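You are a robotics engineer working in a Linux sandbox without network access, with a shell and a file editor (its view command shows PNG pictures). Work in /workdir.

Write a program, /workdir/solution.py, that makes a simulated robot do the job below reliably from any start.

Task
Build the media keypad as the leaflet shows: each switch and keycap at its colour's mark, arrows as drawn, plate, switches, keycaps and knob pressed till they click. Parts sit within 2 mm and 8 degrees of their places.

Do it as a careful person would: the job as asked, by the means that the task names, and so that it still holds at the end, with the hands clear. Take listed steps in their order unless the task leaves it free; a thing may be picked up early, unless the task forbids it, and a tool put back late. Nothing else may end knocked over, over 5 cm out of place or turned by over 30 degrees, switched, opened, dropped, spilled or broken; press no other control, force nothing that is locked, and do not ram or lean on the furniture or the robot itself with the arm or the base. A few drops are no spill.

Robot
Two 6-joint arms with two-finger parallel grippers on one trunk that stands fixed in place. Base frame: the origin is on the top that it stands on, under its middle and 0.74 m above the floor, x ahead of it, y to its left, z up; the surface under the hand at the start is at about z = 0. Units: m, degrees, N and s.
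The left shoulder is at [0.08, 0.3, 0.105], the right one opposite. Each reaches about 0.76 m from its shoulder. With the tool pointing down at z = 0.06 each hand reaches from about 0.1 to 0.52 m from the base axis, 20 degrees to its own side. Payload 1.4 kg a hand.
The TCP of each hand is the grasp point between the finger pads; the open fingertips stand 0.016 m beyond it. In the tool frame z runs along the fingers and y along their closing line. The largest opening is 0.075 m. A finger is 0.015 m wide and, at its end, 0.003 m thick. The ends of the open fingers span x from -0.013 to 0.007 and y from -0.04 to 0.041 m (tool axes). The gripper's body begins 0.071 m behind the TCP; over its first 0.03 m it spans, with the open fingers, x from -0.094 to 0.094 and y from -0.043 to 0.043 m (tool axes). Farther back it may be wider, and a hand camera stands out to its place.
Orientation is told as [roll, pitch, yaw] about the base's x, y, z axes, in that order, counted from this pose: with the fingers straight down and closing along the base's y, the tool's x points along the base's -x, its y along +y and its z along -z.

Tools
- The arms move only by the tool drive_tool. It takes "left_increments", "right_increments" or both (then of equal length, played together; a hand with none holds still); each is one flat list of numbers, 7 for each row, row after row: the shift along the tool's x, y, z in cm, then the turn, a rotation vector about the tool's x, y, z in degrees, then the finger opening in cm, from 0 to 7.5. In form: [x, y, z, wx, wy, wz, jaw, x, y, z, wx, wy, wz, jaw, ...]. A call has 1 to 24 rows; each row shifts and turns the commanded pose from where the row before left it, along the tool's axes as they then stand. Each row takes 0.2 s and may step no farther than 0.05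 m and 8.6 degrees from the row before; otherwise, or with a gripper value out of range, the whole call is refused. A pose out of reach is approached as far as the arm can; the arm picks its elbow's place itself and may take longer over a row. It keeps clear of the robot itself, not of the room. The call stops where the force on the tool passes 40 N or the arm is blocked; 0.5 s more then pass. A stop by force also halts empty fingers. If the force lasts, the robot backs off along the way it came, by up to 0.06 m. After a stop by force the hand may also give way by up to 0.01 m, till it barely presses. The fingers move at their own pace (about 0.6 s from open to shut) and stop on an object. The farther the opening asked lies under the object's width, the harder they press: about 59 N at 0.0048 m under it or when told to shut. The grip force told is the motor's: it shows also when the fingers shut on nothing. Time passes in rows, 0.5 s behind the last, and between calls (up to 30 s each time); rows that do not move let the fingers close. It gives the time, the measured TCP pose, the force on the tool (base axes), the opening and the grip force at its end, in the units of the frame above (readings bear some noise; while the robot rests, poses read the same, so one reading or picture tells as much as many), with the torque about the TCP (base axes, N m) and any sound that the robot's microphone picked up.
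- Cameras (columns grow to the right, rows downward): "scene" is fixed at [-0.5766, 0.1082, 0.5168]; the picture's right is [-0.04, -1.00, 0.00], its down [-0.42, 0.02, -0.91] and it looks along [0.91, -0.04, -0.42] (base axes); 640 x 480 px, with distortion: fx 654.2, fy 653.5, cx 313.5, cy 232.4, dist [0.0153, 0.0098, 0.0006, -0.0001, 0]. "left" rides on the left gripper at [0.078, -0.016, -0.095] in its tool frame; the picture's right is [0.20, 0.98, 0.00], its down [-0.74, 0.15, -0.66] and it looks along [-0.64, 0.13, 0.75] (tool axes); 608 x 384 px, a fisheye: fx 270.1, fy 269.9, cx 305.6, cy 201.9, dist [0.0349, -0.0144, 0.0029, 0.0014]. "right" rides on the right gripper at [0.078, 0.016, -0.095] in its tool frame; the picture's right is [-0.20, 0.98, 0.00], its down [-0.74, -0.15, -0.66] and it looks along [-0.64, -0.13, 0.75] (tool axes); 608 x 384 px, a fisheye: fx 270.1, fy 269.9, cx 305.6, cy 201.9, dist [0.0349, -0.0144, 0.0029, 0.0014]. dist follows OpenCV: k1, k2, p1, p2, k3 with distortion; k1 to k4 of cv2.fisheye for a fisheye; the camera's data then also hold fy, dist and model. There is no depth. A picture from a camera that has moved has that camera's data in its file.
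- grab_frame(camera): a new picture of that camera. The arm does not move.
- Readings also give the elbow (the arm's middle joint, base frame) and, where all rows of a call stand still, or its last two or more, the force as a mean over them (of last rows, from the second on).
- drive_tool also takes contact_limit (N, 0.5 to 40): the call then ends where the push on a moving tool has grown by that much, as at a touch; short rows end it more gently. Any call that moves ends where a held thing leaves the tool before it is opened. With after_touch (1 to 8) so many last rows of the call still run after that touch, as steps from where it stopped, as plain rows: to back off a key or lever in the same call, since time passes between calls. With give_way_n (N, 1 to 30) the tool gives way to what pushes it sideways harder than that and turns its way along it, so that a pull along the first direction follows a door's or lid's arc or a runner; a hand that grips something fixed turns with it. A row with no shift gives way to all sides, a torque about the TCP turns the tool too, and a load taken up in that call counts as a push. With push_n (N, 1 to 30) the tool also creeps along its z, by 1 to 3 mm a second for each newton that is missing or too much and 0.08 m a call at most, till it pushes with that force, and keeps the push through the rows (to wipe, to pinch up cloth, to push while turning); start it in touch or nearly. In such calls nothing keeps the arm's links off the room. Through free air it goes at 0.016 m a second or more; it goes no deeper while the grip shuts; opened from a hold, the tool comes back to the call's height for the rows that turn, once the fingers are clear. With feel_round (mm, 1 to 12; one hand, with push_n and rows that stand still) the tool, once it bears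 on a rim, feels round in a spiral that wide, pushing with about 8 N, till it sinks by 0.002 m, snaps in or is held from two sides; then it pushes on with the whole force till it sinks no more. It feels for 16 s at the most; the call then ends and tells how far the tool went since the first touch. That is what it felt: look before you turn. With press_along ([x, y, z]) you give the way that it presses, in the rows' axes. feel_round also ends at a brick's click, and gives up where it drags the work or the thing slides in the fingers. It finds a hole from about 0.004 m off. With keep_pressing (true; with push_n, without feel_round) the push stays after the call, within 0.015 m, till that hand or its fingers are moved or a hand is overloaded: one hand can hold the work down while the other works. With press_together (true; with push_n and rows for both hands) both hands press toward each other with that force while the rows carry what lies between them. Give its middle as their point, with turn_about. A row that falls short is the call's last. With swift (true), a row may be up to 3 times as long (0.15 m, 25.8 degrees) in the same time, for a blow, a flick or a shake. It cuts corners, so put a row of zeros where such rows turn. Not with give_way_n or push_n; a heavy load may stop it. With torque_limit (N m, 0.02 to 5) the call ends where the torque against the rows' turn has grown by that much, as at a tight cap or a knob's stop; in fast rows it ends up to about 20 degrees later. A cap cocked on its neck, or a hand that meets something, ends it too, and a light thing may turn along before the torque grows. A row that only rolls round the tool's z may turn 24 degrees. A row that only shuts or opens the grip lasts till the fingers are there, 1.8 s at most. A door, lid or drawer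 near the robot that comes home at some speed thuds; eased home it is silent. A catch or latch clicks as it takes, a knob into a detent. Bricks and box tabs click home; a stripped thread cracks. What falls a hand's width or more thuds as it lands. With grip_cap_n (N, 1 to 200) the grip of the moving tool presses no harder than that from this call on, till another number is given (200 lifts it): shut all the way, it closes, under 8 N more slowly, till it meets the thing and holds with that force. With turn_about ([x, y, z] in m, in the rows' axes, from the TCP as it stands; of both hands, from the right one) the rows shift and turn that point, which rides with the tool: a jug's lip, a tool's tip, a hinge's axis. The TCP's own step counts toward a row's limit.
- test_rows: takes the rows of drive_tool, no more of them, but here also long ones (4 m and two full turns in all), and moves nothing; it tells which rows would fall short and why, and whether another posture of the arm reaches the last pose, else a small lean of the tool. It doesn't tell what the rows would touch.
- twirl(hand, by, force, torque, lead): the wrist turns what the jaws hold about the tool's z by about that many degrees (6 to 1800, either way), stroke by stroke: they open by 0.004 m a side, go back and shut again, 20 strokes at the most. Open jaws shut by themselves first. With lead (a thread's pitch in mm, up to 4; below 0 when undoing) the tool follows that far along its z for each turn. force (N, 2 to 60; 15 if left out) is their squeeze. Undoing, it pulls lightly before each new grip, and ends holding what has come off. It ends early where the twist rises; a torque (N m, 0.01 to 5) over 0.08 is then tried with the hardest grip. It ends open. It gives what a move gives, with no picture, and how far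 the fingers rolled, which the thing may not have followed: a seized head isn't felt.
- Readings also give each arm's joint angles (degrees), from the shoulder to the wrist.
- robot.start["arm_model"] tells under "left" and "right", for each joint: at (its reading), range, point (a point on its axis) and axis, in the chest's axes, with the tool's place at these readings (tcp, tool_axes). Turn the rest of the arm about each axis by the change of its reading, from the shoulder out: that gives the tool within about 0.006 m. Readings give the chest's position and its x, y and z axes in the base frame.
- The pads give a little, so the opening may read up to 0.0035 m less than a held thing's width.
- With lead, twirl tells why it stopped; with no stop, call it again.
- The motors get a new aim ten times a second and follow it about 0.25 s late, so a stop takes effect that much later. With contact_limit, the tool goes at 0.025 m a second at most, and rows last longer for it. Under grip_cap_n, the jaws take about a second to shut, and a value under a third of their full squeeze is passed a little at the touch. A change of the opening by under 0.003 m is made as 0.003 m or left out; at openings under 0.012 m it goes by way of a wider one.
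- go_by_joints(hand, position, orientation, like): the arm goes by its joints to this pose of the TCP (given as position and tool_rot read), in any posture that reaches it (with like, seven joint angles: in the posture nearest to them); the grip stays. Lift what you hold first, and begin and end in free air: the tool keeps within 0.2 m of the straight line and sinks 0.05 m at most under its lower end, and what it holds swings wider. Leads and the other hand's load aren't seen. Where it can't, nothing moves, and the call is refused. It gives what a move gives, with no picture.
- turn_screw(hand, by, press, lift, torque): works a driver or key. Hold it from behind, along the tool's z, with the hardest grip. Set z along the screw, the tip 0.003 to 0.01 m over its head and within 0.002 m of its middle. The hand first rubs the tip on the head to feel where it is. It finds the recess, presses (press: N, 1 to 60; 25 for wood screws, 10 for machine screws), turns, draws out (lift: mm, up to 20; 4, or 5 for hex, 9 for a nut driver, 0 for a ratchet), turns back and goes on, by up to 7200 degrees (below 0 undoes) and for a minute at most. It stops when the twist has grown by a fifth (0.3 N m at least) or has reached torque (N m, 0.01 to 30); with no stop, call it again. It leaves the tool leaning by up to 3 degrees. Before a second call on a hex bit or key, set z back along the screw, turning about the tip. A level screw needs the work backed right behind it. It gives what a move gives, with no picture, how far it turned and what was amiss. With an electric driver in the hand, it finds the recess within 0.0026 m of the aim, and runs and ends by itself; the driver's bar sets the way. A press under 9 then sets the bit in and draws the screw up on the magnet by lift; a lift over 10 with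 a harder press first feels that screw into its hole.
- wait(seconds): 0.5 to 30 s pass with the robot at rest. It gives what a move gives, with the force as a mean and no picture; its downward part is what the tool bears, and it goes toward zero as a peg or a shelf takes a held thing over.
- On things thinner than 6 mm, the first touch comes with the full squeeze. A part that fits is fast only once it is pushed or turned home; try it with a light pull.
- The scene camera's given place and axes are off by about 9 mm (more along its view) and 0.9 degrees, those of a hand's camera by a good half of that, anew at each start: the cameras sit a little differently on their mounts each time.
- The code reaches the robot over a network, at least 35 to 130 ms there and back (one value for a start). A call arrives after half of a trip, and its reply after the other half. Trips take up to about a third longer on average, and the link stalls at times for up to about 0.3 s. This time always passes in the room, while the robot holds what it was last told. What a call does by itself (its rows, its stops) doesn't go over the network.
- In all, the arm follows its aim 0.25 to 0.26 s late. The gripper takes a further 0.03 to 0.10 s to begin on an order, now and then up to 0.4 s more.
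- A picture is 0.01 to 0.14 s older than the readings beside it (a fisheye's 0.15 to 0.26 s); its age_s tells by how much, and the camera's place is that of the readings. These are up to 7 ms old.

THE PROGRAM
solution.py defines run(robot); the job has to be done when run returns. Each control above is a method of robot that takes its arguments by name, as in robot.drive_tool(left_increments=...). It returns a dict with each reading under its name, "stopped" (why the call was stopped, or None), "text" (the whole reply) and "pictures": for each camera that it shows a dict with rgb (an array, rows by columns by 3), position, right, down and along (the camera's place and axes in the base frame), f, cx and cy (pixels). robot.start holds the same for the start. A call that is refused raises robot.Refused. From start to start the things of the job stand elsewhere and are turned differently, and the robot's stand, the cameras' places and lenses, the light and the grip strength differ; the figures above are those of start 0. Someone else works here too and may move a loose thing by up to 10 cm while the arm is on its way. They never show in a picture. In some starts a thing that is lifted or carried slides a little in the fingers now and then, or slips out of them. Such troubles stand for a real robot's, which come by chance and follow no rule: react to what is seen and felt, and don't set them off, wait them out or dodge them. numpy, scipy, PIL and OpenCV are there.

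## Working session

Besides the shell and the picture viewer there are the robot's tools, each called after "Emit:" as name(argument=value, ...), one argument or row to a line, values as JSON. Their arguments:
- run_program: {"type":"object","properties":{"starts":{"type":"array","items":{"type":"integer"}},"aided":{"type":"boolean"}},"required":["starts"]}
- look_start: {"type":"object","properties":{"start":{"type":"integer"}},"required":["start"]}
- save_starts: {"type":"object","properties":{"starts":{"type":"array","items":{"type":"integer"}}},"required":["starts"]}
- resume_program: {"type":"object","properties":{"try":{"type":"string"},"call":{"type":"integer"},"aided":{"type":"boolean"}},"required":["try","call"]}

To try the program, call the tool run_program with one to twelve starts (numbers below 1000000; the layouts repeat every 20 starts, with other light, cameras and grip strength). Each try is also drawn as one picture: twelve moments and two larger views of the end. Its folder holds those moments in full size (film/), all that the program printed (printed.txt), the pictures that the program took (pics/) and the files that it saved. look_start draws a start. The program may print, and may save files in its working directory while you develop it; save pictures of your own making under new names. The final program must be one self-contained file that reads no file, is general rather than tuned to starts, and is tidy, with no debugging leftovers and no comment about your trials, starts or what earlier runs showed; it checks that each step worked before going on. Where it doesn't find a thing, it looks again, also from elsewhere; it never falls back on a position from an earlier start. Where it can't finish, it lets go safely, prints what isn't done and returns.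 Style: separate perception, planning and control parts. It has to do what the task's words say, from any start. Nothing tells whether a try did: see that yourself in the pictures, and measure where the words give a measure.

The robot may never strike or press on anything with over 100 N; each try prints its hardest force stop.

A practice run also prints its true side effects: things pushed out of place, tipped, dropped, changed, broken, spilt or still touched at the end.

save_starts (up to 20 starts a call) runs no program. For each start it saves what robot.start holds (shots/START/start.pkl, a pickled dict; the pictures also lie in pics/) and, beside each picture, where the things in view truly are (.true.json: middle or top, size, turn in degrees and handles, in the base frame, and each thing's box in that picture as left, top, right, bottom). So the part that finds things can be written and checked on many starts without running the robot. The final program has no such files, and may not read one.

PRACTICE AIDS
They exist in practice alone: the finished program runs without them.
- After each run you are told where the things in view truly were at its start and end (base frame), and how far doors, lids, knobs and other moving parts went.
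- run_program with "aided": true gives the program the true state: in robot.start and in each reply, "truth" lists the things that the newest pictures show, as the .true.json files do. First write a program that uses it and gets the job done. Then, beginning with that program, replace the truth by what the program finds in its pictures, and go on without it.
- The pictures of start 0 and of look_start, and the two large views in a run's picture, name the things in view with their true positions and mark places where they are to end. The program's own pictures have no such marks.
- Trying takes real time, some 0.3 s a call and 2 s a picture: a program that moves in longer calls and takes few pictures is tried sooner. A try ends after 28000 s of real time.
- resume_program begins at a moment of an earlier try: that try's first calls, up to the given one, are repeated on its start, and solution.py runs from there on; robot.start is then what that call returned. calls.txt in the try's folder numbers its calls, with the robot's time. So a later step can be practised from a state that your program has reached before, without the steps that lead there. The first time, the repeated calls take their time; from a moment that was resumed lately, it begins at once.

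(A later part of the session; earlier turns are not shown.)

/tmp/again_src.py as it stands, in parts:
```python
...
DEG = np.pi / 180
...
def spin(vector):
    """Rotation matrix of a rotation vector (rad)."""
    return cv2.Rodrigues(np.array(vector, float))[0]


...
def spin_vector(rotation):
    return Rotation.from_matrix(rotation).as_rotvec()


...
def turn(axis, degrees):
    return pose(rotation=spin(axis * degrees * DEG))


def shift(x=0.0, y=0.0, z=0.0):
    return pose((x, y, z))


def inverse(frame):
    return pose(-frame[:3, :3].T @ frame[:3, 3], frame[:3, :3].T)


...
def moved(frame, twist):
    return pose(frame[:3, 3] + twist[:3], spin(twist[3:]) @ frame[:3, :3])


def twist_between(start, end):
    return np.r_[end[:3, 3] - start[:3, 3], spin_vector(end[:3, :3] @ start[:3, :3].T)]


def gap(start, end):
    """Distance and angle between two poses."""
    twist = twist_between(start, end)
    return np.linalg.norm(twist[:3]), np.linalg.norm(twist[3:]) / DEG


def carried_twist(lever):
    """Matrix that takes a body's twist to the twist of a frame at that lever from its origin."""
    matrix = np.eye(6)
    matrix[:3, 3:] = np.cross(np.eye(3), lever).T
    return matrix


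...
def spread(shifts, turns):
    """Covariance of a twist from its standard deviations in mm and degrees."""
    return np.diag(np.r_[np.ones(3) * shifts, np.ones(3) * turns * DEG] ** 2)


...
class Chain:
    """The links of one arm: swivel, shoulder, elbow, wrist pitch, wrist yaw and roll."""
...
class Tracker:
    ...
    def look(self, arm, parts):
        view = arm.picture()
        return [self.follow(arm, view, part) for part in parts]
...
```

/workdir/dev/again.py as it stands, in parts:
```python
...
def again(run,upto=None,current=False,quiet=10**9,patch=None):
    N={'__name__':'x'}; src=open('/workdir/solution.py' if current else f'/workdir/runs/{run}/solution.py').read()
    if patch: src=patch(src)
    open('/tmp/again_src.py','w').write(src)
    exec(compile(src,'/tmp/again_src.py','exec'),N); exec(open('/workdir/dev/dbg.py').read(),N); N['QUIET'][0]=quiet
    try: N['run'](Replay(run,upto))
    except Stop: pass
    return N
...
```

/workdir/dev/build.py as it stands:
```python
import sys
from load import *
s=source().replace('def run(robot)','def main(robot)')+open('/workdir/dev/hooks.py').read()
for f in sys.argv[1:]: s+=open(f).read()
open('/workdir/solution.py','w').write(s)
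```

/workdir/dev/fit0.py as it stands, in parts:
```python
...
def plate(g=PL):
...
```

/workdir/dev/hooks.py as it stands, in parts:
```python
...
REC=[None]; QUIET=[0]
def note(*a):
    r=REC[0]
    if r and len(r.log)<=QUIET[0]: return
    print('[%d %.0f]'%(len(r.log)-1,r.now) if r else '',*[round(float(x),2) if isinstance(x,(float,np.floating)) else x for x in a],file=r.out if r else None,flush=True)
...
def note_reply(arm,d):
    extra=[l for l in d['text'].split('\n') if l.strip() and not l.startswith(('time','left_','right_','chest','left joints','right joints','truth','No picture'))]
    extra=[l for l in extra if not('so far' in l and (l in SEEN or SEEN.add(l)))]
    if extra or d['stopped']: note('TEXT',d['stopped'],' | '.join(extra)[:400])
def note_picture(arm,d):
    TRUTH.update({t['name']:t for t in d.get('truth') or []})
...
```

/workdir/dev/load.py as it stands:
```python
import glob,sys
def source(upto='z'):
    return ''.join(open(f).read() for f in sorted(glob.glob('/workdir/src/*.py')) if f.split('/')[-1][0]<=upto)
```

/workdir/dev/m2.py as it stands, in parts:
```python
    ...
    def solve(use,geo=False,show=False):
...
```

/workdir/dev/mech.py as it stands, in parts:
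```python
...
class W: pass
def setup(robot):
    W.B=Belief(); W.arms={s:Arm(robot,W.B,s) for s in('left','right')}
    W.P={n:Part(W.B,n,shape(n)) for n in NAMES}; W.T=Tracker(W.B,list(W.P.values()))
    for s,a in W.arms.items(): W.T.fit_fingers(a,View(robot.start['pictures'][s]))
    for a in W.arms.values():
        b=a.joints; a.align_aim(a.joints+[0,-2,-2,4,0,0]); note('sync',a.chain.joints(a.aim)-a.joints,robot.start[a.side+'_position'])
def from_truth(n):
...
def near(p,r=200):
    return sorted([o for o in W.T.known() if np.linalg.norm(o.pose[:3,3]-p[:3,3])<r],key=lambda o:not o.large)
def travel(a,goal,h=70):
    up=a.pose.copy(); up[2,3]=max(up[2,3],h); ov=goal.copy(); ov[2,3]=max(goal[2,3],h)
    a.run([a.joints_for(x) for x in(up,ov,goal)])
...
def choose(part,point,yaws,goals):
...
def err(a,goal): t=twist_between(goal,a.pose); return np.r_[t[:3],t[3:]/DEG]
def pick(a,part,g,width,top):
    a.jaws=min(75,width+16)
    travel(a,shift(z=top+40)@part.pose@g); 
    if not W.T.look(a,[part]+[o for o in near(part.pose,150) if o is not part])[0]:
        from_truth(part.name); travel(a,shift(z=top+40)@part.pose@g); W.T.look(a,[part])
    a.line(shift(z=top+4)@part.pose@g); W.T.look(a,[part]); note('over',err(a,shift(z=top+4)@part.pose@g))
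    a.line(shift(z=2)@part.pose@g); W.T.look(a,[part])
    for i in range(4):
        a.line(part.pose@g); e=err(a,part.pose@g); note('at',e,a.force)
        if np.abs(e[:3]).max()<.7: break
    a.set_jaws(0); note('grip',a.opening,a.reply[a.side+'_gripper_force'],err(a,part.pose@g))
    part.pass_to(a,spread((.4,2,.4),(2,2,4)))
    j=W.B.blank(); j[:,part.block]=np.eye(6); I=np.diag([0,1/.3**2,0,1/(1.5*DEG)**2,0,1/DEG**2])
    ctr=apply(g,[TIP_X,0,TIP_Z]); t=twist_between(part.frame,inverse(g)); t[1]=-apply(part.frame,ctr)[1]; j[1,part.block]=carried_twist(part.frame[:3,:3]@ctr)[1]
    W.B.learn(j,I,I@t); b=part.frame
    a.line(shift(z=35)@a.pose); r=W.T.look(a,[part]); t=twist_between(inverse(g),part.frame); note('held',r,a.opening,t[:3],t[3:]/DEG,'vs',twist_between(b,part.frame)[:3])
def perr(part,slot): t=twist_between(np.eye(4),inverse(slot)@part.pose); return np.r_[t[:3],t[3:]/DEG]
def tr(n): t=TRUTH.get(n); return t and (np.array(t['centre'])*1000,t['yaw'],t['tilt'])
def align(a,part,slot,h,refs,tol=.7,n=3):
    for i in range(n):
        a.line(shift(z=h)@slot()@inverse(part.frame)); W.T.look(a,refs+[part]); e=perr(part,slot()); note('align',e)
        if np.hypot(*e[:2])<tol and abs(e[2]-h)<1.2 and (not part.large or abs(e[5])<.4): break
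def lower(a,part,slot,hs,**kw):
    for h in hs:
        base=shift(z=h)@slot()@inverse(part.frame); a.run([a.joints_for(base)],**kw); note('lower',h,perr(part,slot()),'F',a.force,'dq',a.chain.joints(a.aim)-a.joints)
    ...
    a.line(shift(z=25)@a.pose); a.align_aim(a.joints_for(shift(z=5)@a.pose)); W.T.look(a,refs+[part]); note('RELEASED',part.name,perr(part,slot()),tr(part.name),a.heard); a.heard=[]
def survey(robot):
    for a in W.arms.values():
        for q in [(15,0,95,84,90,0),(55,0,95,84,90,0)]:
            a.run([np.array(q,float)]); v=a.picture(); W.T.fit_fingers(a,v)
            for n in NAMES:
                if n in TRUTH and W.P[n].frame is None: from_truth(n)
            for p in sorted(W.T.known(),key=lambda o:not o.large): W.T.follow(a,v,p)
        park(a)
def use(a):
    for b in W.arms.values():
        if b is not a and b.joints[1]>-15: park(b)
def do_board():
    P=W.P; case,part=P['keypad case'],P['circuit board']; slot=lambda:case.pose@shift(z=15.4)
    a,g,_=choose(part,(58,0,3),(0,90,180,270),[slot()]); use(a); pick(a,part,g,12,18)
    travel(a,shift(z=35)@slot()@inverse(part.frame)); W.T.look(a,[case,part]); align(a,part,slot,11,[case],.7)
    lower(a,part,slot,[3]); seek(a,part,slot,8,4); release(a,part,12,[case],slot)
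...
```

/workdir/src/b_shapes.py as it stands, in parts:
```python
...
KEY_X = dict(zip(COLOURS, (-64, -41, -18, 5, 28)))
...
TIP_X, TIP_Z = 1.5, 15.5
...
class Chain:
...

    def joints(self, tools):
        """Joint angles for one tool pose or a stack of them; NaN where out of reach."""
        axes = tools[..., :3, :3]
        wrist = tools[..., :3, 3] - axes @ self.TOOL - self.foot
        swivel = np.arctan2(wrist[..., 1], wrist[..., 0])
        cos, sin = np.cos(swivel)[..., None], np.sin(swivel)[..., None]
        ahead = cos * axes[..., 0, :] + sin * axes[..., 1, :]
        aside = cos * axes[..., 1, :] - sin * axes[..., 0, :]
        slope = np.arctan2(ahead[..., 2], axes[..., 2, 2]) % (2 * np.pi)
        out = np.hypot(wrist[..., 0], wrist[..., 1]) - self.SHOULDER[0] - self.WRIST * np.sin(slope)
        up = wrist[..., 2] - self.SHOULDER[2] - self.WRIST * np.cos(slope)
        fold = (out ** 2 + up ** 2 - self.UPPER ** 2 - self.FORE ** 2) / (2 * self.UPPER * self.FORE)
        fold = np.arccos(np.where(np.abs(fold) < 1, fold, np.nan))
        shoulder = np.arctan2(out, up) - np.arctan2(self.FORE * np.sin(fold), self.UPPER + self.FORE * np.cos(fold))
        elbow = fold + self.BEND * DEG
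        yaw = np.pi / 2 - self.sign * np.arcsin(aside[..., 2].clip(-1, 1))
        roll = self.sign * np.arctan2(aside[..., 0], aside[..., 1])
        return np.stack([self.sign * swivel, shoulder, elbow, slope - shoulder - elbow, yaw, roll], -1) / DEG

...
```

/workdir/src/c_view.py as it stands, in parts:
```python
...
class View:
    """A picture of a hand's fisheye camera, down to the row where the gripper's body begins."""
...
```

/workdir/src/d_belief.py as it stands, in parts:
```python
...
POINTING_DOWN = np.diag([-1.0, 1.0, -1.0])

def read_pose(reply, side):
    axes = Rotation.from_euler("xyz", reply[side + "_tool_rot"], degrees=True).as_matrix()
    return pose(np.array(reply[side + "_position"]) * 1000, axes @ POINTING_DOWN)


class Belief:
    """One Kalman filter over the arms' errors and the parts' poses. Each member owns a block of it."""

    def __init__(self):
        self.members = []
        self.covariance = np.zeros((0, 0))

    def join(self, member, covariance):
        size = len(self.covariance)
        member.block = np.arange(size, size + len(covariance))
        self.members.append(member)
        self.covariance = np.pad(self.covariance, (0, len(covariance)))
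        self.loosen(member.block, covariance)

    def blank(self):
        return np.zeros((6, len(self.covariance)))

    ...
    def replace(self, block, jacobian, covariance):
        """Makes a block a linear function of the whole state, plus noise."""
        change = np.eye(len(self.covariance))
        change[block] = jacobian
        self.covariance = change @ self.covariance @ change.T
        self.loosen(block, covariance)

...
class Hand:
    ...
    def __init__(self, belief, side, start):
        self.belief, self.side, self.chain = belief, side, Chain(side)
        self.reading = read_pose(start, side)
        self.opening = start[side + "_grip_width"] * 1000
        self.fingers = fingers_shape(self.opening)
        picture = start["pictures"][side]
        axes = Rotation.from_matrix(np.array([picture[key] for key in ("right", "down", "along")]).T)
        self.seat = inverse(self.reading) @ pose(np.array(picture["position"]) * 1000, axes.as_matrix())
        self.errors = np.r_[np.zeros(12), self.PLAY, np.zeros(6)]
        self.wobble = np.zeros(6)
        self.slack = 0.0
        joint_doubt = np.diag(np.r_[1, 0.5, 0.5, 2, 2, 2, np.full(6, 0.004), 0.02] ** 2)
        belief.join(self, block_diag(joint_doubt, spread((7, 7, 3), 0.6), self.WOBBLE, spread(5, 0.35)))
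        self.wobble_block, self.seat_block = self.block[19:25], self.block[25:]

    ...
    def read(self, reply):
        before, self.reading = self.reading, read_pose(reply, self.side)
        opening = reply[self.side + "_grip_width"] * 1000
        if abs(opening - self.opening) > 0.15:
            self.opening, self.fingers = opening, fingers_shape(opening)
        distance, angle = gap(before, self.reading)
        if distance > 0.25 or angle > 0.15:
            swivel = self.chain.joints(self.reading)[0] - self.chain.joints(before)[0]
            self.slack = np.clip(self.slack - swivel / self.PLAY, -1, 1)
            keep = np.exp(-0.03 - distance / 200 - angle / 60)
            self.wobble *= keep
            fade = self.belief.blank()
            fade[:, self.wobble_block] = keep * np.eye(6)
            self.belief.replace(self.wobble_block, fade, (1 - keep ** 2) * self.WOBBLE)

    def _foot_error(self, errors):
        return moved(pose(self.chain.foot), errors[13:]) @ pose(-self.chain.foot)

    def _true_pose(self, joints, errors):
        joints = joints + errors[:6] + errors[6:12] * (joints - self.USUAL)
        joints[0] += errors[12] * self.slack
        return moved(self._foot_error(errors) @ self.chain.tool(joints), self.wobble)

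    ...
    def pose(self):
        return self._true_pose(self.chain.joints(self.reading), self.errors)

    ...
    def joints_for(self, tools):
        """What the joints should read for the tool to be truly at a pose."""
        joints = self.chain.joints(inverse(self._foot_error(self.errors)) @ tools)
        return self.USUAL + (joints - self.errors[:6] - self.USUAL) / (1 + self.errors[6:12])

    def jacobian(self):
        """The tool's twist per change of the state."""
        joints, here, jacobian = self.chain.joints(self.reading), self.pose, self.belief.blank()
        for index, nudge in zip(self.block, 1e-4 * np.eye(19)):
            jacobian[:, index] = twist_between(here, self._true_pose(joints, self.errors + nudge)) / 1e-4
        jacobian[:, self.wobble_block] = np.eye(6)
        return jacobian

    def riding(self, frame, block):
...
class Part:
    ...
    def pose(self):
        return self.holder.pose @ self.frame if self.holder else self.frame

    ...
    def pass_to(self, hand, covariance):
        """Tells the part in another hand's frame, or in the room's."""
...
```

```bash
cd /workdir; python - <<'E'
p='src/b_shapes.py'; s=open(p).read()
s=s.replace('''    def joints(self, tools):''','''    def slopes(self, joints, point=(0, 0, 0)):
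        """Twist of a point of the tool per degree of each joint."""
        here, *nudged = self.tool(np.vstack([joints, joints + 0.01 * np.eye(6)])) @ pose(point)
        return np.array([twist_between(here, there) for there in nudged]).T / 0.01

    def joints(self, tools):''')
open(p,'w').write(s)
p='src/d_belief.py'; s=open(p).read()
s=s.replace('''def read_pose(reply, side):
    axes = Rotation.from_euler("xyz", reply[side + "_tool_rot"], degrees=True).as_matrix()
    return pose(np.array(reply[side + "_position"]) * 1000, axes @ POINTING_DOWN)
''','''def read_pose(reply, side):
    axes = Rotation.from_euler("xyz", reply[side + "_tool_rot"], degrees=True).as_matrix()
    return pose(np.array(reply[side + "_position"]) * 1000, axes @ POINTING_DOWN)


def read_joints(reply, side, chain):
    """The joint readings, sharpened by the pose reading since both are rounded."""
    joints = np.delete(reply[side + "_joint angles"], 2)
    slopes, trust = chain.slopes(joints), np.linalg.inv(spread(0.06, 0.04))
    miss = twist_between(chain.tool(joints), read_pose(reply, side))
    return joints + np.linalg.solve(slopes.T @ trust @ slopes + np.eye(6) / 0.03 ** 2, slopes.T @ trust @ miss)
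''')
s=s.replace('''        self.reading = read_pose(start, side)
''','''        self.joints = read_joints(start, side, self.chain)
''').replace("inverse(self.reading) @ pose(np.array(picture","inverse(read_pose(start, side)) @ pose(np.array(picture")
s=s.replace("before, self.reading = self.reading, read_pose(reply, self.side)","before, self.joints = self.joints, read_joints(reply, self.side, self.chain)")
s=s.replace("gap(before, self.reading)","gap(self.chain.tool(before), self.chain.tool(self.joints))")
s=s.replace('''            swivel = self.chain.joints(self.reading)[0] - self.chain.joints(before)[0]
            self.slack = np.clip(self.slack - swivel / self.PLAY, -1, 1)''','''            self.slack = np.clip(self.slack - (self.joints[0] - before[0]) / self.PLAY, -1, 1)''')
s=s.replace("self._true_pose(self.chain.joints(self.reading), self.errors)","self._true_pose(self.joints, self.errors)")
s=s.replace('''joints, here, jacobian = self.chain.joints(self.reading), self.pose, self.belief.blank()''','''here, jacobian = self.pose, self.belief.blank()''').replace("self._true_pose(joints, self.errors + nudge)","self._true_pose(self.joints, self.errors + nudge)")
s=s.replace('''        joints = self.chain.joints(inverse(self._foot_error(self.errors)) @ tools)
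        return self.USUAL + (joints - self.errors[:6] - self.USUAL) / (1 + self.errors[6:12])''','''        joints = self.chain.joints(inverse(self._foot_error(self.errors)) @ tools)
        return self.USUAL + (joints - self.errors[:6] - self.USUAL) / (1 + self.errors[6:12])

    def joints_near(self, tool, point, free=(0, 1, 2, 3, 4, 5)):
        """The same for a pose close by. With four free joints, only a point's place and the yaw are met."""
        joints, free = self.joints.copy(), list(free)
        rows = [0, 1, 2, 5] if len(free) == 4 else slice(None)
        for _ in range(3):
            miss = twist_between(self._true_pose(joints, self.errors) @ pose(point), tool @ pose(point))
            joints[free] += np.linalg.solve(self.chain.slopes(joints, point)[rows][:, free], miss[rows])
        return joints''')
open(p,'w').write(s)
E
cat > src/h_control.py <<'E'
# ======================================================================================
# Control
# ======================================================================================


class Arm(Hand):
    """Moves one arm. Goals are true poses; the aim is what the joints were last told."""

    LAG = np.array([0.2, 0.7, 0.55, 0.3, 0.28, 0.3])
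    STIFFNESS = np.array([80, 80, 80, 10, 10, 10]) * 1000 * DEG ** 2
    PULSE_START = np.array([0.3, 0.8, 0.7, 0.3, 0.3, 0.35])
    PULSE_GAIN = np.array([0.5, 0.6, 0.6, 0.45, 0.45, 0.45])
    SHOULDER, WRIST = [1], [3, 4, 5]

    def __init__(self, robot, belief, side):
        super().__init__(belief, side, robot.start)
        self.robot = robot
        self.aim = self.joints.copy()
        self.jaws = 75.0
        self.reply = robot.start
        self.clicks = 0

    @property
    def force(self):
        return np.array(self.reply[self.side + "_contact_force"])

    def _take(self, reply):
        self.reply = reply
        self.read(reply)
        note_reply(self, reply)
        heard = " ".join(line for line in reply["text"].lower().splitlines() if line.startswith("heard"))
        self.clicks += heard.count("snap") + heard.count("click")

    def drive(self, aims, step=40.0, **options):
        """Leads the aim through sets of joint angles, with a row or more for each. Tells whether all rows ran."""
        tools = [self.chain.tool(self.aim)]
        for aim in np.clip(aims, self.chain.LOW, self.chain.HIGH):
            way = self.chain.tool(np.linspace(self.aim, aim, 21))
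            distance, angle = np.max([gap(*pair) for pair in zip(way, way[1:])], axis=0) * 20
            count = int(max(distance / step, angle / 7.5)) + 1
            tools += list(self.chain.tool(np.linspace(self.aim, aim, count + 1)[1:]))
            self.aim = aim
        steps = [inverse(start) @ end for start, end in zip(tools, tools[1:])]
        rows = [[*step[:3, 3] / 10, *spin_vector(step[:3, :3]) / DEG, self.jaws / 10] for step in steps]
        for first in range(0, len(rows), 24):
            increments = {self.side + "_increments": np.ravel(rows[first:first + 24]).tolist()}
            self._take(self.robot.drive_tool(**increments, **options))
            if self.reply["stopped"] or "out of reach" in self.reply["text"]:
                self.aim = self.joints.copy()
                return False
        return True

    def run(self, path, **options):
        """Leads the joints through a path of readings, each aim ahead by what friction holds back."""
        lead, here, aims = self.aim - self.joints, self.joints, []
        for joints in path:
            way = joints - here
            lead = lead + np.clip(np.abs(way) / 0.3, 0, 1) * (self.LAG * np.sign(way) - lead)
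            aims.append(joints + lead)
            here = joints
        return self.drive(aims, **options)

    def line(self, goal, step=8.0, **options):
        """Moves straight to a true pose."""
        start = self.pose
        twist = twist_between(start, goal)
        shares = np.linspace(0, 1, int(np.linalg.norm(twist[:3]) / step) + 2)[1:]
        return self.run([self.joints_near(moved(start, twist * share), np.zeros(3)) for share in shares], **options)

    def trim(self, wanted, tolerances, tries=8):
        """Brings joints within their tolerances by short pulses, which move a stuck joint by little."""
        for _ in range(tries):
            miss = wanted - self.joints
            miss[np.abs(miss) < tolerances] = 0
            note('   trim', (wanted - self.joints)[tolerances < 9])
            if not miss.any():
                return True
            pulse = np.sign(miss) * self.PULSE_START + miss + miss.clip(-0.6, 0.6) * (1 / self.PULSE_GAIN - 1)
            self.drive([self.joints + pulse, self.joints + miss, self.joints + miss])
        return False

    def push(self, point, force, **options):
        """Presses with a point of the tool. Each joint is aimed ahead by what its share of the force bends it."""
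        bend = self.chain.slopes(self.joints, point)[:3].T @ force / self.STIFFNESS
        return self.drive([self.joints + bend + self.LAG * np.tanh(bend)] * 2, step=12, **options)

    def relax(self):
        self.drive([self.joints], step=20)

    def align_aim(self, joints):
        """Tells the motors a pose outright, so that the aim is known again."""
        self.aim = np.clip(joints, self.chain.LOW, self.chain.HIGH)
        tool = self.chain.tool(self.aim)
        angles = Rotation.from_matrix(tool[:3, :3] @ POINTING_DOWN).as_euler("xyz", degrees=True)
        position = tool[:3, 3] / 1000
        self._take(self.robot.go_by_joints(hand=self.side, position=position.tolist(), orientation=angles.tolist()))

    def set_jaws(self, opening, **options):
        self.jaws = float(np.clip(opening, 0, 75))
        self.drive([self.aim], **options)

    def picture(self):
        self.drive([self.aim])
        reply = self.robot.grab_frame(camera=self.side)
        note_picture(self, reply)
        return View(reply["pictures"][self.side])
E
python - <<'E'
p='/workdir/dev/mech.py'; s=open(p).read()
s=s.replace("a.chain.joints(a.aim)","a.aim")
s=s.replace("""    for i in range(4):
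        a.line(part.pose@g); e=err(a,part.pose@g); note('at',e,a.force)
        if np.abs(e[:3]).max()<.7: break
""","""    w=a.joints_near(part.pose@g,[TIP_X,0,TIP_Z],(1,3,4,5)); a.trim(w,np.array([99,.12,99,.2,.3,.6]))
""").replace("shift(z=2)@part.pose@g","shift(z=1.5)@part.pose@g")
s=s[:s.index('def align(')]+'''def attempt(a,part,slot,rim,refs,off=(0,0),extra=1.5):
    goal=lambda h:slot()@shift(*off,h)@inverse(part.frame); pt=part.frame[:3,3]
    if abs(perr(part,slot())[2]-rim-3)>3.5: a.line(goal(rim+3))
    W.T.look(a,refs+[part]); n0=len(REC[0].log)
    w=a.joints_near(goal(rim),pt,(1,3,4,5)); ok=a.trim(w,np.array([99,99,99,.06,.08,.15 if part.large else .5]))
    n1=len(REC[0].log); up=a.joints.copy(); w=a.joints_near(goal(-extra),pt,(1,3,4,5)); aim=a.joints.copy(); aim[1]=w[1]+a.LAG[1]
    mid=a.joints.copy(); mid[1]+=a.LAG[1]*.8
    a.drive([mid,aim],step=2.5); e=perr(part,slot()); note('TRY',part.name,off,'pulses',n1-n0,ok,e,'F',a.force,'dq',a.joints-up)
    return e,up
def back(a,up):
    aim=up.copy(); aim[1]-=a.LAG[1]; a.drive([aim],step=3)
def press(a,part,slot,fs=(6,10,14,18,22,26,30,33),stop=True):
    c=a.clicks
    for f in fs:
        ok=a.push(part.frame[:3,3],-f*Z); note('press',f,perr(part,slot()),'F',a.force,'clicks',a.clicks-c)
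        if not ok or (stop and a.clicks>c): break
def jostle(ps,c):
    J=np.zeros((len(W.B.covariance),6))
    for p in ps: J[p.block]=carried_twist(p.pose[:3,3]-W.P['keypad case'].pose[:3,3])
    W.B.covariance+=J@c@J.T
def release(a,part,width,refs,slot):
    a.relax(); note('relaxed',perr(part,slot()),'F',a.force); jostle(refs,spread((.5,.5,.1),(.1,.1,.3)))
    a.set_jaws(min(75,width+8)); part.pass_to(None,spread((.7,.7,1.5),1.5))
    a.line(shift(z=25)@a.pose); W.T.look(a,refs+[part]); note('RELEASED',part.name,perr(part,slot()),tr(part.name))
def insert(a,part,slot,rim,refs,width,offs,fs=None):
    travel(a,shift(z=rim+22)@slot()@inverse(part.frame)); W.T.look(a,refs+[part])
    for off in offs:
        e,up=attempt(a,part,slot,rim,refs,off); back(a,up)
    for i in range(4):
        e,up=attempt(a,part,slot,rim,refs)
        if e[2]<rim-1.2: break
        back(a,up)
    if fs!=0: press(a,part,slot,stop=fs)
    release(a,part,width,refs,slot)
def ring_(r): return [(r,0),(-r,0),(0,r),(0,-r)]
'''+s[s.index('def survey('):s.index('def do_board')]+'''def do_board(offs=()):
    P=W.P; case,part=P['keypad case'],P['circuit board']; slot=lambda:case.pose@shift(z=15.4)
    a,g,_=choose(part,(58,0,3),(90,270),[slot()]); use(a); pick(a,part,g,12,18); insert(a,part,slot,8.6,[case],12,offs,0)
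def do_plate(offs=()):
    P=W.P; case,board,part=P['keypad case'],P['circuit board'],P['switch plate']; slot=lambda:case.pose@shift(z=17)
    a,g,_=choose(part,(0,0,-1),(0,180),[slot()]); use(a); pick(a,part,g,52,7); insert(a,part,slot,7,[case,board],60,offs,False)
def do_small(n,point,width,top,x,z,rim,offs=(),stop=True,yaws=(0,90,180,270)):
    P=W.P; plate,part=P['switch plate'],P[n]
    c=choose(part,point,(0,90,180,270),[plate.pose@shift(x,0,z)@turn(Z,y) for y in yaws])
    if not c: return
    a,g,go=c; use(a); rel=inverse(plate.pose)@go; slot=lambda:plate.pose@rel
    pick(a,part,g,width,top); refs=[o for o in near(go,100) if o is not part and o.name not in('keypad case','circuit board')]
    insert(a,part,slot,rim,refs,width,offs,stop)
'''
open(p,'w').write(s)
E
cat > dev/e8.py <<'E'
def main(robot):
    setup(robot); survey(robot); do_board(ring_(1.3)); do_plate(ring_(1.3))
    for c,r in zip(('yellow','blue','purple'),(.5,.9,0)): do_small(c+' key switch',(0,0,9),15.4,11,KEY_X[c],5-7.56,4.56,ring_(r)[:4*(r>0)],r>0)
    for c,r in zip(('yellow','blue','purple'),(.6,1.2,0)): do_small(c+' keycap',(0,0,4),18,9,KEY_X[c],11,4.4,ring_(r)[:4*(r>0)],r>0)
    do_small('volume knob',(0,0,6),21.3,11,58,7,10.5,ring_(1.2),False)
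E
cd dev; python build.py mech.py e8.py
```

```text
(no output)
```

Emit:
run_program(
  starts=[4,12],
  aided=true,
)

```text
start 4: the program ran to its end; ended at 845 s after 737 calls; force stops 0; side effects: none; picture: runs/013_start4/film.png
truly, at the start (base frame, m): keypad case middle [0.385, 0.205, 0.012], turned 134.0 degrees; circuit board middle [0.335, 0.335, 0.01], turned -175.0 degrees; switch plate middle [0.358, 0.474, 0.016], turned -76.0 degrees; red key switch middle [0.358, 0.08, 0.009], turned -97.0 degrees; yellow key switch middle [0.188, 0.248, 0.009], turned -153.0 degrees; green key switch middle [0.393, 0.008, 0.009], turned -172.0 degrees; blue key switch middle [0.296, 0.041, 0.014], turned -89.0 degrees; purple key switch middle [0.297, 0.007, 0.014], turned -89.0 degrees; red keycap middle [0.161, 0.194, 0.006], turned 107.0 degrees; yellow keycap middle [0.175, -0.03, 0.006], turned -123.0 degrees; green keycap middle [0.097, 0.145, 0.006], turned 100.0 degrees; blue keycap middle [0.121, 0.05, 0.006], turned -105.0 degrees; purple keycap middle [0.275, 0.15, 0.006], turned 51.0 degrees; volume knob middle [0.428, 0.07, 0.008], turned 34.0 degrees; plate rest middle [0.358, 0.474, 0.007], turned -76.0 degrees; leaflet middle [0.626, 0.204, 0.133], turned -88.0 degrees
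truly, at the end (base frame, m): keypad case middle [0.385, 0.205, 0.012], turned 134.0 degrees; circuit board middle [0.385, 0.204, 0.025], turned 134.0 degrees; switch plate middle [0.385, 0.205, 0.019], turned 135.0 degrees; red key switch middle [0.358, 0.08, 0.009], turned -97.0 degrees; yellow key switch middle [0.414, 0.176, 0.024], turned -45.0 degrees; green key switch middle [0.393, 0.008, 0.009], turned -172.0 degrees; blue key switch middle [0.381, 0.209, 0.023], turned -45.0 degrees; purple key switch middle [0.365, 0.225, 0.027], turned -63.0 degrees; red keycap middle [0.161, 0.194, 0.006], turned 107.0 degrees; yellow keycap middle [0.386, 0.184, 0.027], turned 45.0 degrees; green keycap middle [0.097, 0.145, 0.006], turned 100.0 degrees; blue keycap middle [0.386, 0.22, 0.032], turned -38.0 degrees; purple keycap middle [0.352, 0.232, 0.032], turned -49.0 degrees; volume knob middle [0.336, 0.262, 0.031], turned -42.0 degrees; plate rest middle [0.358, 0.474, 0.007], turned -76.0 degrees; board rest middle [0.23, 0.459, 0.007], turned -90.0 degrees
cpu 21 calls 738

start 12: the program ran to its end; ended at 844 s after 764 calls; force stops 0; side effects: none; picture: runs/013_start12/film.png
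truly, at the start (base frame, m): keypad case middle [0.365, 0.137, 0.012], turned -128.0 degrees; circuit board middle [0.293, 0.293, 0.01], turned -74.0 degrees; switch plate middle [0.537, 0.278, 0.016], turned -152.0 degrees; red key switch middle [0.234, -0.108, 0.009], turned 81.0 degrees; yellow key switch middle [0.239, 0.087, 0.009], turned 153.0 degrees; green key switch middle [0.184, -0.081, 0.009], turned 56.0 degrees; blue key switch middle [0.288, -0.004, 0.009], turned 18.0 degrees; purple key switch middle [0.224, -0.047, 0.009], turned 129.0 degrees; red keycap middle [0.16, 0.079, 0.006], turned 70.0 degrees; yellow keycap middle [0.082, 0.111, 0.006], turned -166.0 degrees; green keycap middle [0.196, 0.115, 0.006], turned 10.0 degrees; purple keycap middle [0.147, 0.147, 0.006], turned -113.0 degrees; volume knob middle [0.351, 0.033, 0.008], turned -113.0 degrees; board rest middle [0.452, 0.339, 0.007], turned -135.0 degrees; computer mouse middle [0.307, -0.386, 0.019], turned -120.0 degrees; plate rest middle [0.537, 0.278, 0.007], turned -152.0 degrees
truly, at the end (base frame, m): keypad case middle [0.365, 0.137, 0.012], turned -128.0 degrees; circuit board middle [0.338, 0.159, 0.021], turned -130.0 degrees; switch plate middle [0.339, 0.159, 0.015], turned -130.0 degrees; red key switch middle [0.234, -0.108, 0.009], turned 81.0 degrees; yellow key switch middle [0.365, 0.19, 0.02], turned -41.0 degrees; green key switch middle [0.184, -0.081, 0.009], turned 56.0 degrees; blue key switch middle [0.335, 0.156, 0.02], turned -130.0 degrees; purple key switch middle [0.321, 0.138, 0.019], turned -130.0 degrees; red keycap middle [0.16, 0.079, 0.006], turned 70.0 degrees; yellow keycap middle [0.363, 0.192, 0.031], turned 50.0 degrees; green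 keycap middle [0.196, 0.115, 0.006], turned 10.0 degrees; blue keycap middle [0.081, 0.007, 0.006], turned -138.0 degrees; purple keycap middle [0.348, 0.109, 0.022], turned -140.0 degrees; volume knob middle [0.312, 0.078, 0.032], turned -125.0 degrees; switch holder middle [0.197, -0.015, 0.004], turned -135.0 degrees; computer mouse middle [0.307, -0.386, 0.019], turned -120.0 degrees
cpu 20 calls 765
```

```bash
cd /workdir; grep "TRY\|press\|TEXT\|RELEASED\|choose\|held\|relaxed" runs/013_start4/notes.txt | sed 's/  */ /g; s/the commanded pose is now the measured one//; s/| stopped in.*//; s/ key switch/ sw/; s/\[ /[/g' | cut -c1-190
```

```text
[16 18] choose circuit board 25.0 left (270, 0)
[31 33] held [True] 10.8 [0.27 -0.06 -0.44] [0.32 0.15 0.09] vs [0.37 -0.04 0. ]
[41 44] TRY circuit board (1.3, 0) pulses 3 True [1.66 0.99 0.16 0.97 -0.94 -0. ] F [-1.3 0.4 1.3] dq [0.04 1.59 0.02 -0.59 -0.1 0.11]
[47 52] TRY circuit board (-1.3, 0) pulses 2 True [0.38 0.86 0.09 0.88 -0.52 -0.08] F [-0.5 0.3 2.2] dq [-0.01 1.62 0.05 -0.2 0.13 -0.07]
[59 66] TRY circuit board (0, 1.3) pulses 8 False [1.1 1.33 0.01 1.05 -0.44 -0.1 ] F [-0.6 -0.1 1.4] dq [-0.03 1.66 -0.09 -0.4 0.17 -0.01]
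[71 81] TRY circuit board (0, -1.3) pulses 8 False [1.08 0.57 0.08 0.86 -0.21 0.09] F [-0.4 0. 0.9] dq [0. 1.48 -0.04 -0.23 -0.29 -0. ]
[76 87] TRY circuit board (0, 0) pulses 1 True [1.05 0.97 0.28 0.93 0.14 -0.02] F [-2.7 0.1 2.9] dq [-0.02 1.62 0.14 -0.4 -0.1 -0.01]
[77 88] relaxed [0.74 0.66 0.68 0.83 0.3 -0. ] F [3. -0.5 0.4]
[81 91] RELEASED circuit board [0.85 0.54 0.55 0.92 0.24 0.12] (array([384., 205., 25.]), 135.0, 0)
[81 91] choose switch plate 25.0 left (180, 0)
[95 105] held [True] 51.1 [-0.21 -0.01 -0.45] [0.07 -0.4 0.18] vs [-0.48 -0.01 -0.46]
[110 125] TRY switch plate (1.3, 0) pulses 8 False [1.9 0.05 1.87 0.16 0.77 -0.1 ] F [-2.2 -0.6 2.5] dq [-0.03 0.18 0.33 -0.6 -0.06 -0.06]
[123 140] TRY switch plate (-1.3, 0) pulses 8 False [1.53 -0.29 1.93 0.79 -0. 0.21] F [1.4 -1. 1.9] dq [-0.03 0.65 0.03 -0.6 0.01 -0.22]
[136 155] TRY switch plate (0, 1.3) pulses 8 False [1.84 -0.28 2.53 0.77 0.31 0.1 ] F [-0.4 -0.5 1.8] dq [0.03 0.6 0.02 -0.45 0.2 0.01]
[149 170] TRY switch plate (0, -1.3) pulses 8 False [2.17 -0.52 1.6 0.81 0.4 -0.03] F [-1.3 -0.4 1.3] dq [-0.01 0.52 0.23 -0.5 0. -0. ]
[162 185] TRY switch plate (0, 0) pulses 8 False [1.79 -0.84 1.95 0.89 0.65 0.21] F [-1.3 0.2 2.6] dq [0.05 0.37 0.28 -0.57 -0.1 -0.08]
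[163 185] relaxed [1.42 -0.98 2.01 0.84 0.8 0.2 ] F [2.5 -1.3 2. ]
[167 189] RELEASED switch plate [1.25 -0.71 1.58 -0.75 0.15 -0.02] (array([385., 205., 20.]), 134.0, 0)
[167 189] choose yellow sw 24.6 left (90, 0)
[184 205] held [True] 14.4 [-1.67 0.22 0.37] [-1.14 -1.83 -0.26] vs [-0.82 0.25 0.92]
[193 217] TRY yellow sw (0.5, 0) pulses 2 True [-1.04 -1.15 3.25 -0.8 -0.69 0.09] F [-0.5 -0.8 3.1] dq [-0.02 0.05 0.22 -0.23 -0.01 -0. ]
[202 227] TRY yellow sw (-0.5, 0) pulses 4 True [-4.87 -0.73 3.56 -1.67 -0.03 0.11] F [-1.1 0.2 3.9] dq [-0.23 0.1 0. -0.01 -0.41 -0.08]
[215 242] TRY yellow sw (0, 0.5) pulses 8 False [-4.47 1.01 3.6 -1.45 -0.67 0.3 ] F [-0.6 0.3 3.7] dq [-0.04 0.09 -0. 0.01 -0.17 0.08]
[227 256] TRY yellow sw (0, -0.5) pulses 8 False [-1.11 -0.35 3.88 -2.84 -1.99 0.45] F [-0.4 0.2 4. ] dq [-0.09 0.1 -0.01 0. -0.19 0. ]
[239 270] TRY yellow sw (0, 0) pulses 8 False [-0.16 -0.01 0.29 -3.15 -3.11 -0.12] F [0.1 0.2 1.3] dq [-0.01 0.01 0.14 -0.29 -0.21 -0.01]
[240 271] press 6 [-0.38 0.96 -0.7 -3. -3.11 -0.12] F [1.5 -0.7 8.7] clicks 0
[241 272] press 10 [-0.55 1.12 -1.23 -3.11 -3.16 0.07] F [1.2 -0.3 12.8] clicks 0
[242 274] press 14 [-0.89 1.14 -2.44 -3.09 -3.15 0.09] F [2. -0.4 17.9] clicks 0
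[243 274] TEXT None heard: snap
[243 274] press 18 [-0.6 1.07 -3.25 -3.13 -3.2 0.1 ] F [1.1 -0.5 21.2] clicks 1
[244 276] relaxed [0.57 -0.08 -0.69 -3.55 -3.77 0.18] F [-0.9 -0.1 2.3]
[248 279] RELEASED yellow sw [0.15 0.93 -0.27 0.64 -0.35 -0.65] (array([414., 176., 24.]), -45.0, 0)
[248 279] choose blue sw 25.0 left (0, 0)
[263 296] held [True] 14.4 [-2.62 0.11 -1.9 ] [-0.39 -1.89 -0.03] vs [-0.74 0.07 0.55]
[278 313] TRY blue sw (0.9, 0) pulses 8 False [0.08 0.64 0.75 0.32 -0.08 0.33] F [0.1 -0.1 4.7] dq [0. 0.01 0.03 -0.27 -0.01 0.04]
[291 327] TRY blue sw (-0.9, 0) pulses 8 False [-4.21 -0.66 3.3 0.22 0.82 0.01] F [-1.2 0.3 3.8] dq [0.02 0.04 0.01 0.05 0.08 0.01]
[304 342] TRY blue sw (0, 0.9) pulses 8 False [-4.24 -0.55 3.44 -0.6 0.2 -0.06] F [0.6 0.7 4.5] dq [-0.02 0.01 0.05 -0.03 0.03 -0.01]
[317 356] TRY blue sw (0, -0.9) pulses 8 False [0.56 0.54 0.94 -0.12 -1.5 -0.21] F [1.1 -0.8 3.7] dq [0.05 -0.04 0.08 -0.24 0.02 0.01]
[330 371] TRY blue sw (0, 0) pulses 8 False [0.91 0.44 0.54 0.42 -1.78 0.18] F [-0.2 -0.4 2.7] dq [-0.11 0.09 0.37 -0.92 -0.06 -0.01]
[331 372] press 6 [0.85 0.03 0.05 0.33 -1.8 0.15] F [1.8 -1.5 9.8] clicks 0
[332 373] press 10 [0.87 -0.15 -0.22 0.42 -2.04 0.22] F [1.1 -0.3 13.9] clicks 0
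[333 374] press 14 [1.1 -0.5 -0.48 0.38 -2.13 0.23] F [1.9 -1. 19.1] clicks 0
[334 375] press 18 [1.02 -0.55 -0.77 0.42 -2.22 0.23] F [1.5 0.1 23.3] clicks 0
[335 376] press 22 [-0.32 -1.25 -1.99 0.39 -2.21 0.23] F [1.2 -1. 25.9] clicks 0
[336 378] press 26 [-0.87 -1.59 -3.84 0.43 -2.36 0.22] F [1.2 0.5 29.3] clicks 0
[337 378] press 30 [-1.52 -2.03 -5.75 0.26 -2.07 0.23] F [1. -0.3 33.8] clicks 0
[338 380] press 33 [-1.59 -2.19 -5.91 0.27 -2.15 0.24] F [1.4 -1.2 38.7] clicks 0
[339 381] relaxed [1.09 0.39 0.49 1.08 -3.13 0.18] F [3.3 -0.9 5.9]
[343 384] RELEASED blue sw [0.62 -0.17 0.81 -0.84 -1.78 -1.55] (array([381., 209., 24.]), -46.0, 0)
[343 384] choose purple sw 25.0 left (90, 0)
[358 399] held [False] 15.6 [-3.94 -0.15 -5.36] [0.4 -0.75 0.02] vs [0. 0. 0.]
[373 416] TRY purple sw (0, 0) pulses 8 False [1.13 -5.62 4.35 0.52 -0.05 0.08] F [-0.3 -0.6 4.7] dq [-0.07 0.06 -0.01 -0.07 -0.01 0.02]
[385 430] TRY purple sw (0, 0) pulses 8 False [2.29 -6.47 4.88 2.27 0.12 0.01] F [-0.2 -1.2 5.3] dq [0.04 0.08 -0.03 -0.01 -0.05 0.02]
[397 444] TRY purple sw (0, 0) pulses 8 False [2.26 -7.09 5.08 3.95 0.85 0.09] F [0.7 -0.6 6.6] dq [0.01 0.06 0.04 -0.04 0. -0.03]
[409 458] TRY purple sw (0, 0) pulses 8 False [3.39 -8.44 5.49 5.95 1.4 0.16] F [0.1 0.3 6.3] dq [0.01 0.31 -0.27 0.24 0.03 0.06]
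[411 461] relaxed [3.95 -9.16 6.06 6.45 1.66 0.1 ] F [1.8 0.5 2.4]
[415 464] RELEASED purple sw [2.47 -9.05 6.35 6.44 1.86 0.06] (array([365., 225., 27.]), -96.0, 88)
[415 464] choose yellow keycap 23.0 left (0, 0)
[436 487] held [False] 17.3 [-2.37 0.17 -3.71] [-0.22 -0.84 -0.03] vs [0. 0. 0.]
[445 500] TRY yellow keycap (0.6, 0) pulses 1 True [-1.59 2.32 3.06 1.95 4.4 -0.31] F [-0.5 0. 3.2] dq [-0.1 -0.15 0.46 -0.39 -0.27 -0. ]
[457 514] TRY yellow keycap (-0.6, 0) pulses 8 False [-4.37 6.55 2.63 0.35 5.1 0.49] F [-0.9 -0.3 3.4] dq [-0.11 0.09 0.31 -0.69 -0.5 -0.11]
[469 529] TRY yellow keycap (0, 0.6) pulses 8 False [-3.27 6.58 2.25 -3.39 4.31 0.41] F [0. -0.4 3. ] dq [-0.2 -0.01 0.45 -0.95 -0.62 -0.02]
[481 543] TRY yellow keycap (0, -0.6) pulses 8 False [-8.15 25.2 -5.74 -3.29 5.21 1.26] F [1.3 -0.8 0.1] dq [-0.13 0.06 0.82 -0.54 -0.03 -0.01]
[494 558] TRY yellow keycap (0, 0) pulses 8 False [-9.08 27.27 -6.45 1.2 2.26 0.67] F [1.4 -0.9 2.6] dq [-0.02 -0.08 0.2 -0.2 0.03 0.03]
[495 559] press 6 [-8.61 27.77 -7.22 1.23 2.3 0.74] F [2.4 -1.5 9.6] clicks 0
[496 560] press 10 [-8.53 27.92 -7.46 0.8 2.14 0.8 ] F [1.9 -0.1 13. ] clicks 0
[497 561] press 14 [-8.76 28.04 -7.72 0.24 2.06 0.69] F [1.5 -0.2 16.6] clicks 0
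[498 562] press 18 [-8.88 28.24 -7.79 -0.24 1.76 0.7 ] F [0.5 -0.2 21.6] clicks 0
[499 563] press 22 [-9.91 29.76 -9.34 -0.5 1.92 0.76] F [0.3 -0.8 24.3] clicks 0
[500 564] press 26 [-10.34 30.87 -12.73 -0.78 1.82 0.82] F [1.8 -0.9 28.2] clicks 0
[501 566] press 30 [-10.52 31. -12.97 -1.48 1.73 0.72] F [0.4 0.3 34.2] clicks 0
[502 567] press 33 [-10.71 31.03 -13.07 -1.57 1.82 0.74] F [1.1 -0.2 36.6] clicks 0
[503 568] relaxed [-9.38 26.18 -5.96 -3.67 1.58 0.64] F [1.7 0.1 4.6]
[507 572] RELEASED yellow keycap [-9. 22.95 -5.24 -4.6 1.55 0.54] (array([386., 184., 27.]), 45.0, 0)
[507 572] choose blue keycap 25.0 left (0, 0)
[522 589] held [True] 17.3 [-2.68 -0.16 -1.7 ] [1.02 2.41 0.14] vs [-0.19 -0.22 0.3 ]
[537 607] TRY blue keycap (1.2, 0) pulses 8 False [-2.21 0.15 3.11 0.33 -2.35 -0.08] F [-2.2 0.2 3.8] dq [0.06 0.01 0.24 -0.68 -0.02 -0.01]
[549 622] TRY blue keycap (-1.2, 0) pulses 8 False [-2.27 -0.35 3.46 1.17 -5.73 -0.26] F [0. -0.7 4.6] dq [-0.08 -0.14 0.45 -0.85 -0.22 -0.17]
[561 637] TRY blue keycap (0, 1.2) pulses 8 False [-2.69 0.29 4.38 2.39 -9.15 0.15] F [-0.4 0. 4.7] dq [-0.07 -0.07 0.47 -0.85 -0.23 -0.21]
[573 652] TRY blue keycap (0, -1.2) pulses 8 False [-3.71 0.54 3.95 2.3 -12.61 0.39] F [-0.7 -0.9 4.8] dq [-0.09 0.38 0.38 -1.78 -0.73 0.02]
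[585 667] TRY blue keycap (0, 0) pulses 8 False [-6.9 2.59 3.49 2.25 -16.59 0.64] F [-1.6 0.2 5.6] dq [-0.26 0.59 0.41 -1.39 -0.58 -0.39]
[597 683] TRY blue keycap (0, 0) pulses 8 False [-7.63 5.28 2.83 2.47 -21.63 0.7 ] F [-1.8 0.9 4.6] dq [-0.37 1.19 0.37 -1.72 -0.68 -0.29]
[598 684] press 6 [-8.41 5.23 2.08 2.51 -22.16 0.71] F [-0.4 -0.5 8.2] clicks 0
[599 685] TEXT None heard: snap
[599 685] press 10 [-8.19 4.75 0.88 2.15 -22.98 0.86] F [0.8 -0.7 12.7] clicks 1
[600 686] relaxed [-7. 5.48 2.31 2.05 -23.64 0.73] F [0.5 -0.4 1.9]
[604 690] RELEASED blue keycap [-10.06 3.89 -1.13 2.02 -23.35 0.84] (array([380., 220., 34.]), -39.0, 38)
[604 690] choose purple keycap 25.0 left (0, 0)
[625 713] held [True] 17.3 [-1.44 -0.17 -3.77] [-0.09 0.6 -0.49] vs [-2.82 0.11 -0.42]
[640 732] TRY purple keycap (0, 0) pulses 8 False [-19.54 -3.19 -0.74 -0.59 -0.89 1.08] F [2. -0.8 1.3] dq [-0.22 -0.04 0.54 -1.02 -0.22 -0.11]
[641 733] relaxed [-19.5 -2.82 -1.37 -0.64 -1.38 1.08] F [3.2 -1.7 0.1]
[645 736] RELEASED purple keycap [-19.83 -2.95 -1.03 3.04 -6.11 -0.39] (array([350., 236., 31.]), -48.0, 20)
[645 736] choose volume knob 20.5 left (0, -15)
[666 759] held [True] 21.1 [-3.18 -0.09 -4.18] [-0.38 -0.63 -0.06] vs [0.65 0.13 -0.21]
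[681 778] TRY volume knob (1.2, 0) pulses 8 False [-8.37 2.21 11.57 -1.4 -1.21 1.51] F [-3.6 0.8 12.1] dq [-0.35 0.91 -0.9 0.9 -0.59 -0.29]
[693 794] TRY volume knob (-1.2, 0) pulses 8 False [-25.58 2.44 0.98 -2.7 -2.39 2.02] F [-2.4 -0.6 6.6] dq [-0.46 1.56 -0.07 0.39 -0.01 -0.52]
[706 810] TRY volume knob (0, 1.2) pulses 8 False [-19.29 6.09 0.52 -2.46 -0.69 2.61] F [-2.4 -1.1 6.1] dq [-0.34 0.1 -0.05 0.04 -0.47 -0.08]
[719 825] TRY volume knob (0, -1.2) pulses 8 False [-19.05 1.16 0.96 -2.45 -0.94 2.38] F [-1.7 -0.3 5.7] dq [-0.31 0.07 -0. -0.01 -0.5 -0.11]
[732 840] TRY volume knob (0, 0) pulses 8 False [-19.05 5.41 0.94 -2.31 -0.47 3.06] F [-2.8 0.1 4.6] dq [-0.39 0.17 -0.12 0.1 -0.52 -0.1 ]
[733 841] relaxed [-18.62 5.53 1.14 -2.46 -0.77 3.08] F [0.5 -1.3 0.9]
[737 844] RELEASED volume knob [-17.87 5.8 0.33 -3.74 0.8 6.52] (array([336., 262., 31.]), -42.0, 6)
```

```bash
cd /workdir/dev; cat > t5.py <<'E'
from load import *; exec(source('d')); exec(open('dbg.py').read())
L=pickle.load(open(f'../runs/{sys.argv[1]}/rec.pkl','rb')); s='left'; c=Chain(s); lo,hi=map(int,sys.argv[2:4]); n=0
for k,(name,kw,d) in enumerate(L):
    if name=='go_by_joints' and kw['hand']==s: aim=read_pose({s+'_position':kw['position'],s+'_tool_rot':kw['orientation']},s)
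    if name=='drive_tool' and s+'_increments' in kw:
        A=[]
        for w in np.reshape(kw[s+'_increments'],(-1,7)): aim=aim@pose(w[:3]*10,spin(w[3:6]*DEG)); A.append(c.joints(aim))
        q=read_joints(d,s,c)
        if lo<=k<=hi: print(k,len(A),'first',A[0]-last,'final',A[-1]-last,'moved',q-last)
        last=q
    if name=='grab_frame' and kw['camera']==s:
        n+=1
        if n%8==0: print(k,'dq',c.joints(aim)-last)
E
python t5.py 013_start4 344 357 | sed 's/  */ /g'; sed -n '/^\[34[4-9] /p;/^\[35[0-8] /p' ../runs/013_start4/notes.txt | cut -c1-150
```

```text
37 dq [ 0.08 0.47 0.42 -0.48 0.13 -0.26]
90 dq [ 0.34 0.65 0.13 -0.24 -0.4 0.3 ]
167 dq [ 0.05 -0.68 -0.79 0.44 -0.01 -0.05]
206 dq [ 0.56 -0.19 -1.28 0.43 0.25 0.61]
266 dq [ 0.17 0.56 -0.08 0.11 0.05 0.26]
344 9 first [-0.02 -0.97 -2.12 2.17 -0.14 0.08] final [ 26.77 11.35 -20.7 12.85 1.04 73.84] moved [ 26.78 10.2 -19.03 11.67 0.89 73.71]
345 1 first [-0.01 1.15 -1.67 1.18 0.16 0.13] final [-0.01 1.15 -1.67 1.18 0.16 0.13] moved [ 0.01 -0.01 0. 0.01 -0. 0. ]
347 5 first [ 0.01 1.06 1.81 -1.7 0.03 0.05] final [ 0.12 2.08 6.25 -7.11 -0.36 -0.24] moved [ 0.16 0.94 7.14 -7.68 0. 0.02]
348 1 first [-0.04 1.15 -0.89 0.57 -0.37 -0.26] final [-0.04 1.15 -0.89 0.57 -0.37 -0.26] moved [ 0.02 -0.03 0.06 -0.02 -0.01 0.01]
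349 dq [-0.06 1.18 -0.95 0.59 -0.36 -0.26]
350 2 first [-0.03 1.15 0.99 -1.31 -0.43 -0.33] final [ 0. 1.63 1.41 -2.32 -0.52 -0.39] moved [-0.08 1.07 1.29 -2.14 -0.4 -0.03]
351 1 first [ 0.09 0.56 0.12 -0.18 -0.11 -0.36] final [ 0.09 0.56 0.12 -0.18 -0.11 -0.36] moved [ 0.02 0. -0. 0.02 0.02 0.01]
353 3 first [-0. -1.2 0. -1.16 -0. -0. ] final [-0. -0.24 0. -0.39 0. -0. ] moved [-0.05 -0.11 0.81 -1.23 -0.01 0.01]
354 3 first [-0. -1.02 0. 1.87 0. -0. ] final [-0. -0.13 0. 0.84 0. -0. ] moved [-0.11 -0.14 0.52 0.66 0.02 -0.01]
355 1 first [ 0.11 0.01 -0.52 0.18 -0.02 0.01] final [ 0.11 0.01 -0.52 0.18 -0.02 0.01] moved [ 0.09 0.05 -0.03 -0.16 -0. 0.04]
356 5 first [-0.01 -1.07 -1.59 1.71 -0.01 -0.06] final [-0.11 -2.18 -6.3 7.53 -0.01 -0.17] moved [-0.13 -1.75 -4.58 6.23 -0.01 -0.11]
357 1 first [ 0.02 -0.43 -1.72 1.3 0. -0.06] final [ 0.02 -0.43 -1.72 1.3 0. -0.06] moved [ 0. 0.02 -0.06 0.03 0. -0. ]
415 dq [ 0.15 -0.25 -1.34 0.85 -0.05 0.11]
460 dq [ 0.19 0.22 -1.19 1.2 0.59 0.14]
525 dq [ 0.33 1.27 -1.98 1.13 -0.22 -0.31]
607 dq [ 0.42 1.07 -1.05 0.69 -0.04 0.36]
651 dq [ 0.27 1.45 -1.18 0.55 -0.55 0.42]
723 dq [ 0.83 0.51 -1.78 -0.18 -1.29 0.74]
[346 388]    fit purple key switch len 116 sup 0.94 like 1.00 m 4.9
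[346 388]    fit red key switch len 69 sup 0.77 like 0.93 m 1.0
[346 388]    fit green key switch len 102 sup 0.92 like 0.98 m 2.5
[346 388]    fit purple keycap len 113 sup 1.00 like 1.00 m 3.0
[349 390]    fit purple key switch len 220 sup 0.82 like 0.85 m 5.9
[349 390] over [-1.63  2.46 -3.41  0.3   0.02  0.15]
[352 392]    fit purple key switch len 188 sup 0.76 like 0.86 m 3.8
[352 392]    trim [-0.24 -0.39  0.02 -0.21]
[353 394]    trim [-0.13  0.84  0.03 -0.22]
[354 395]    trim [ 0.01  0.18  0.01 -0.22]
[355 396] grip 15.6 53.9 [-3.76  3.64 -5.3   0.54  0.76  0.28]
[358 399]    fit purple key switch len 155 sup 0.40 like 0.73 m 9.2
[358 399] held [False] 15.6 [-3.94 -0.15 -5.36] [ 0.4  -0.75  0.02] vs [0. 0. 0.]
```

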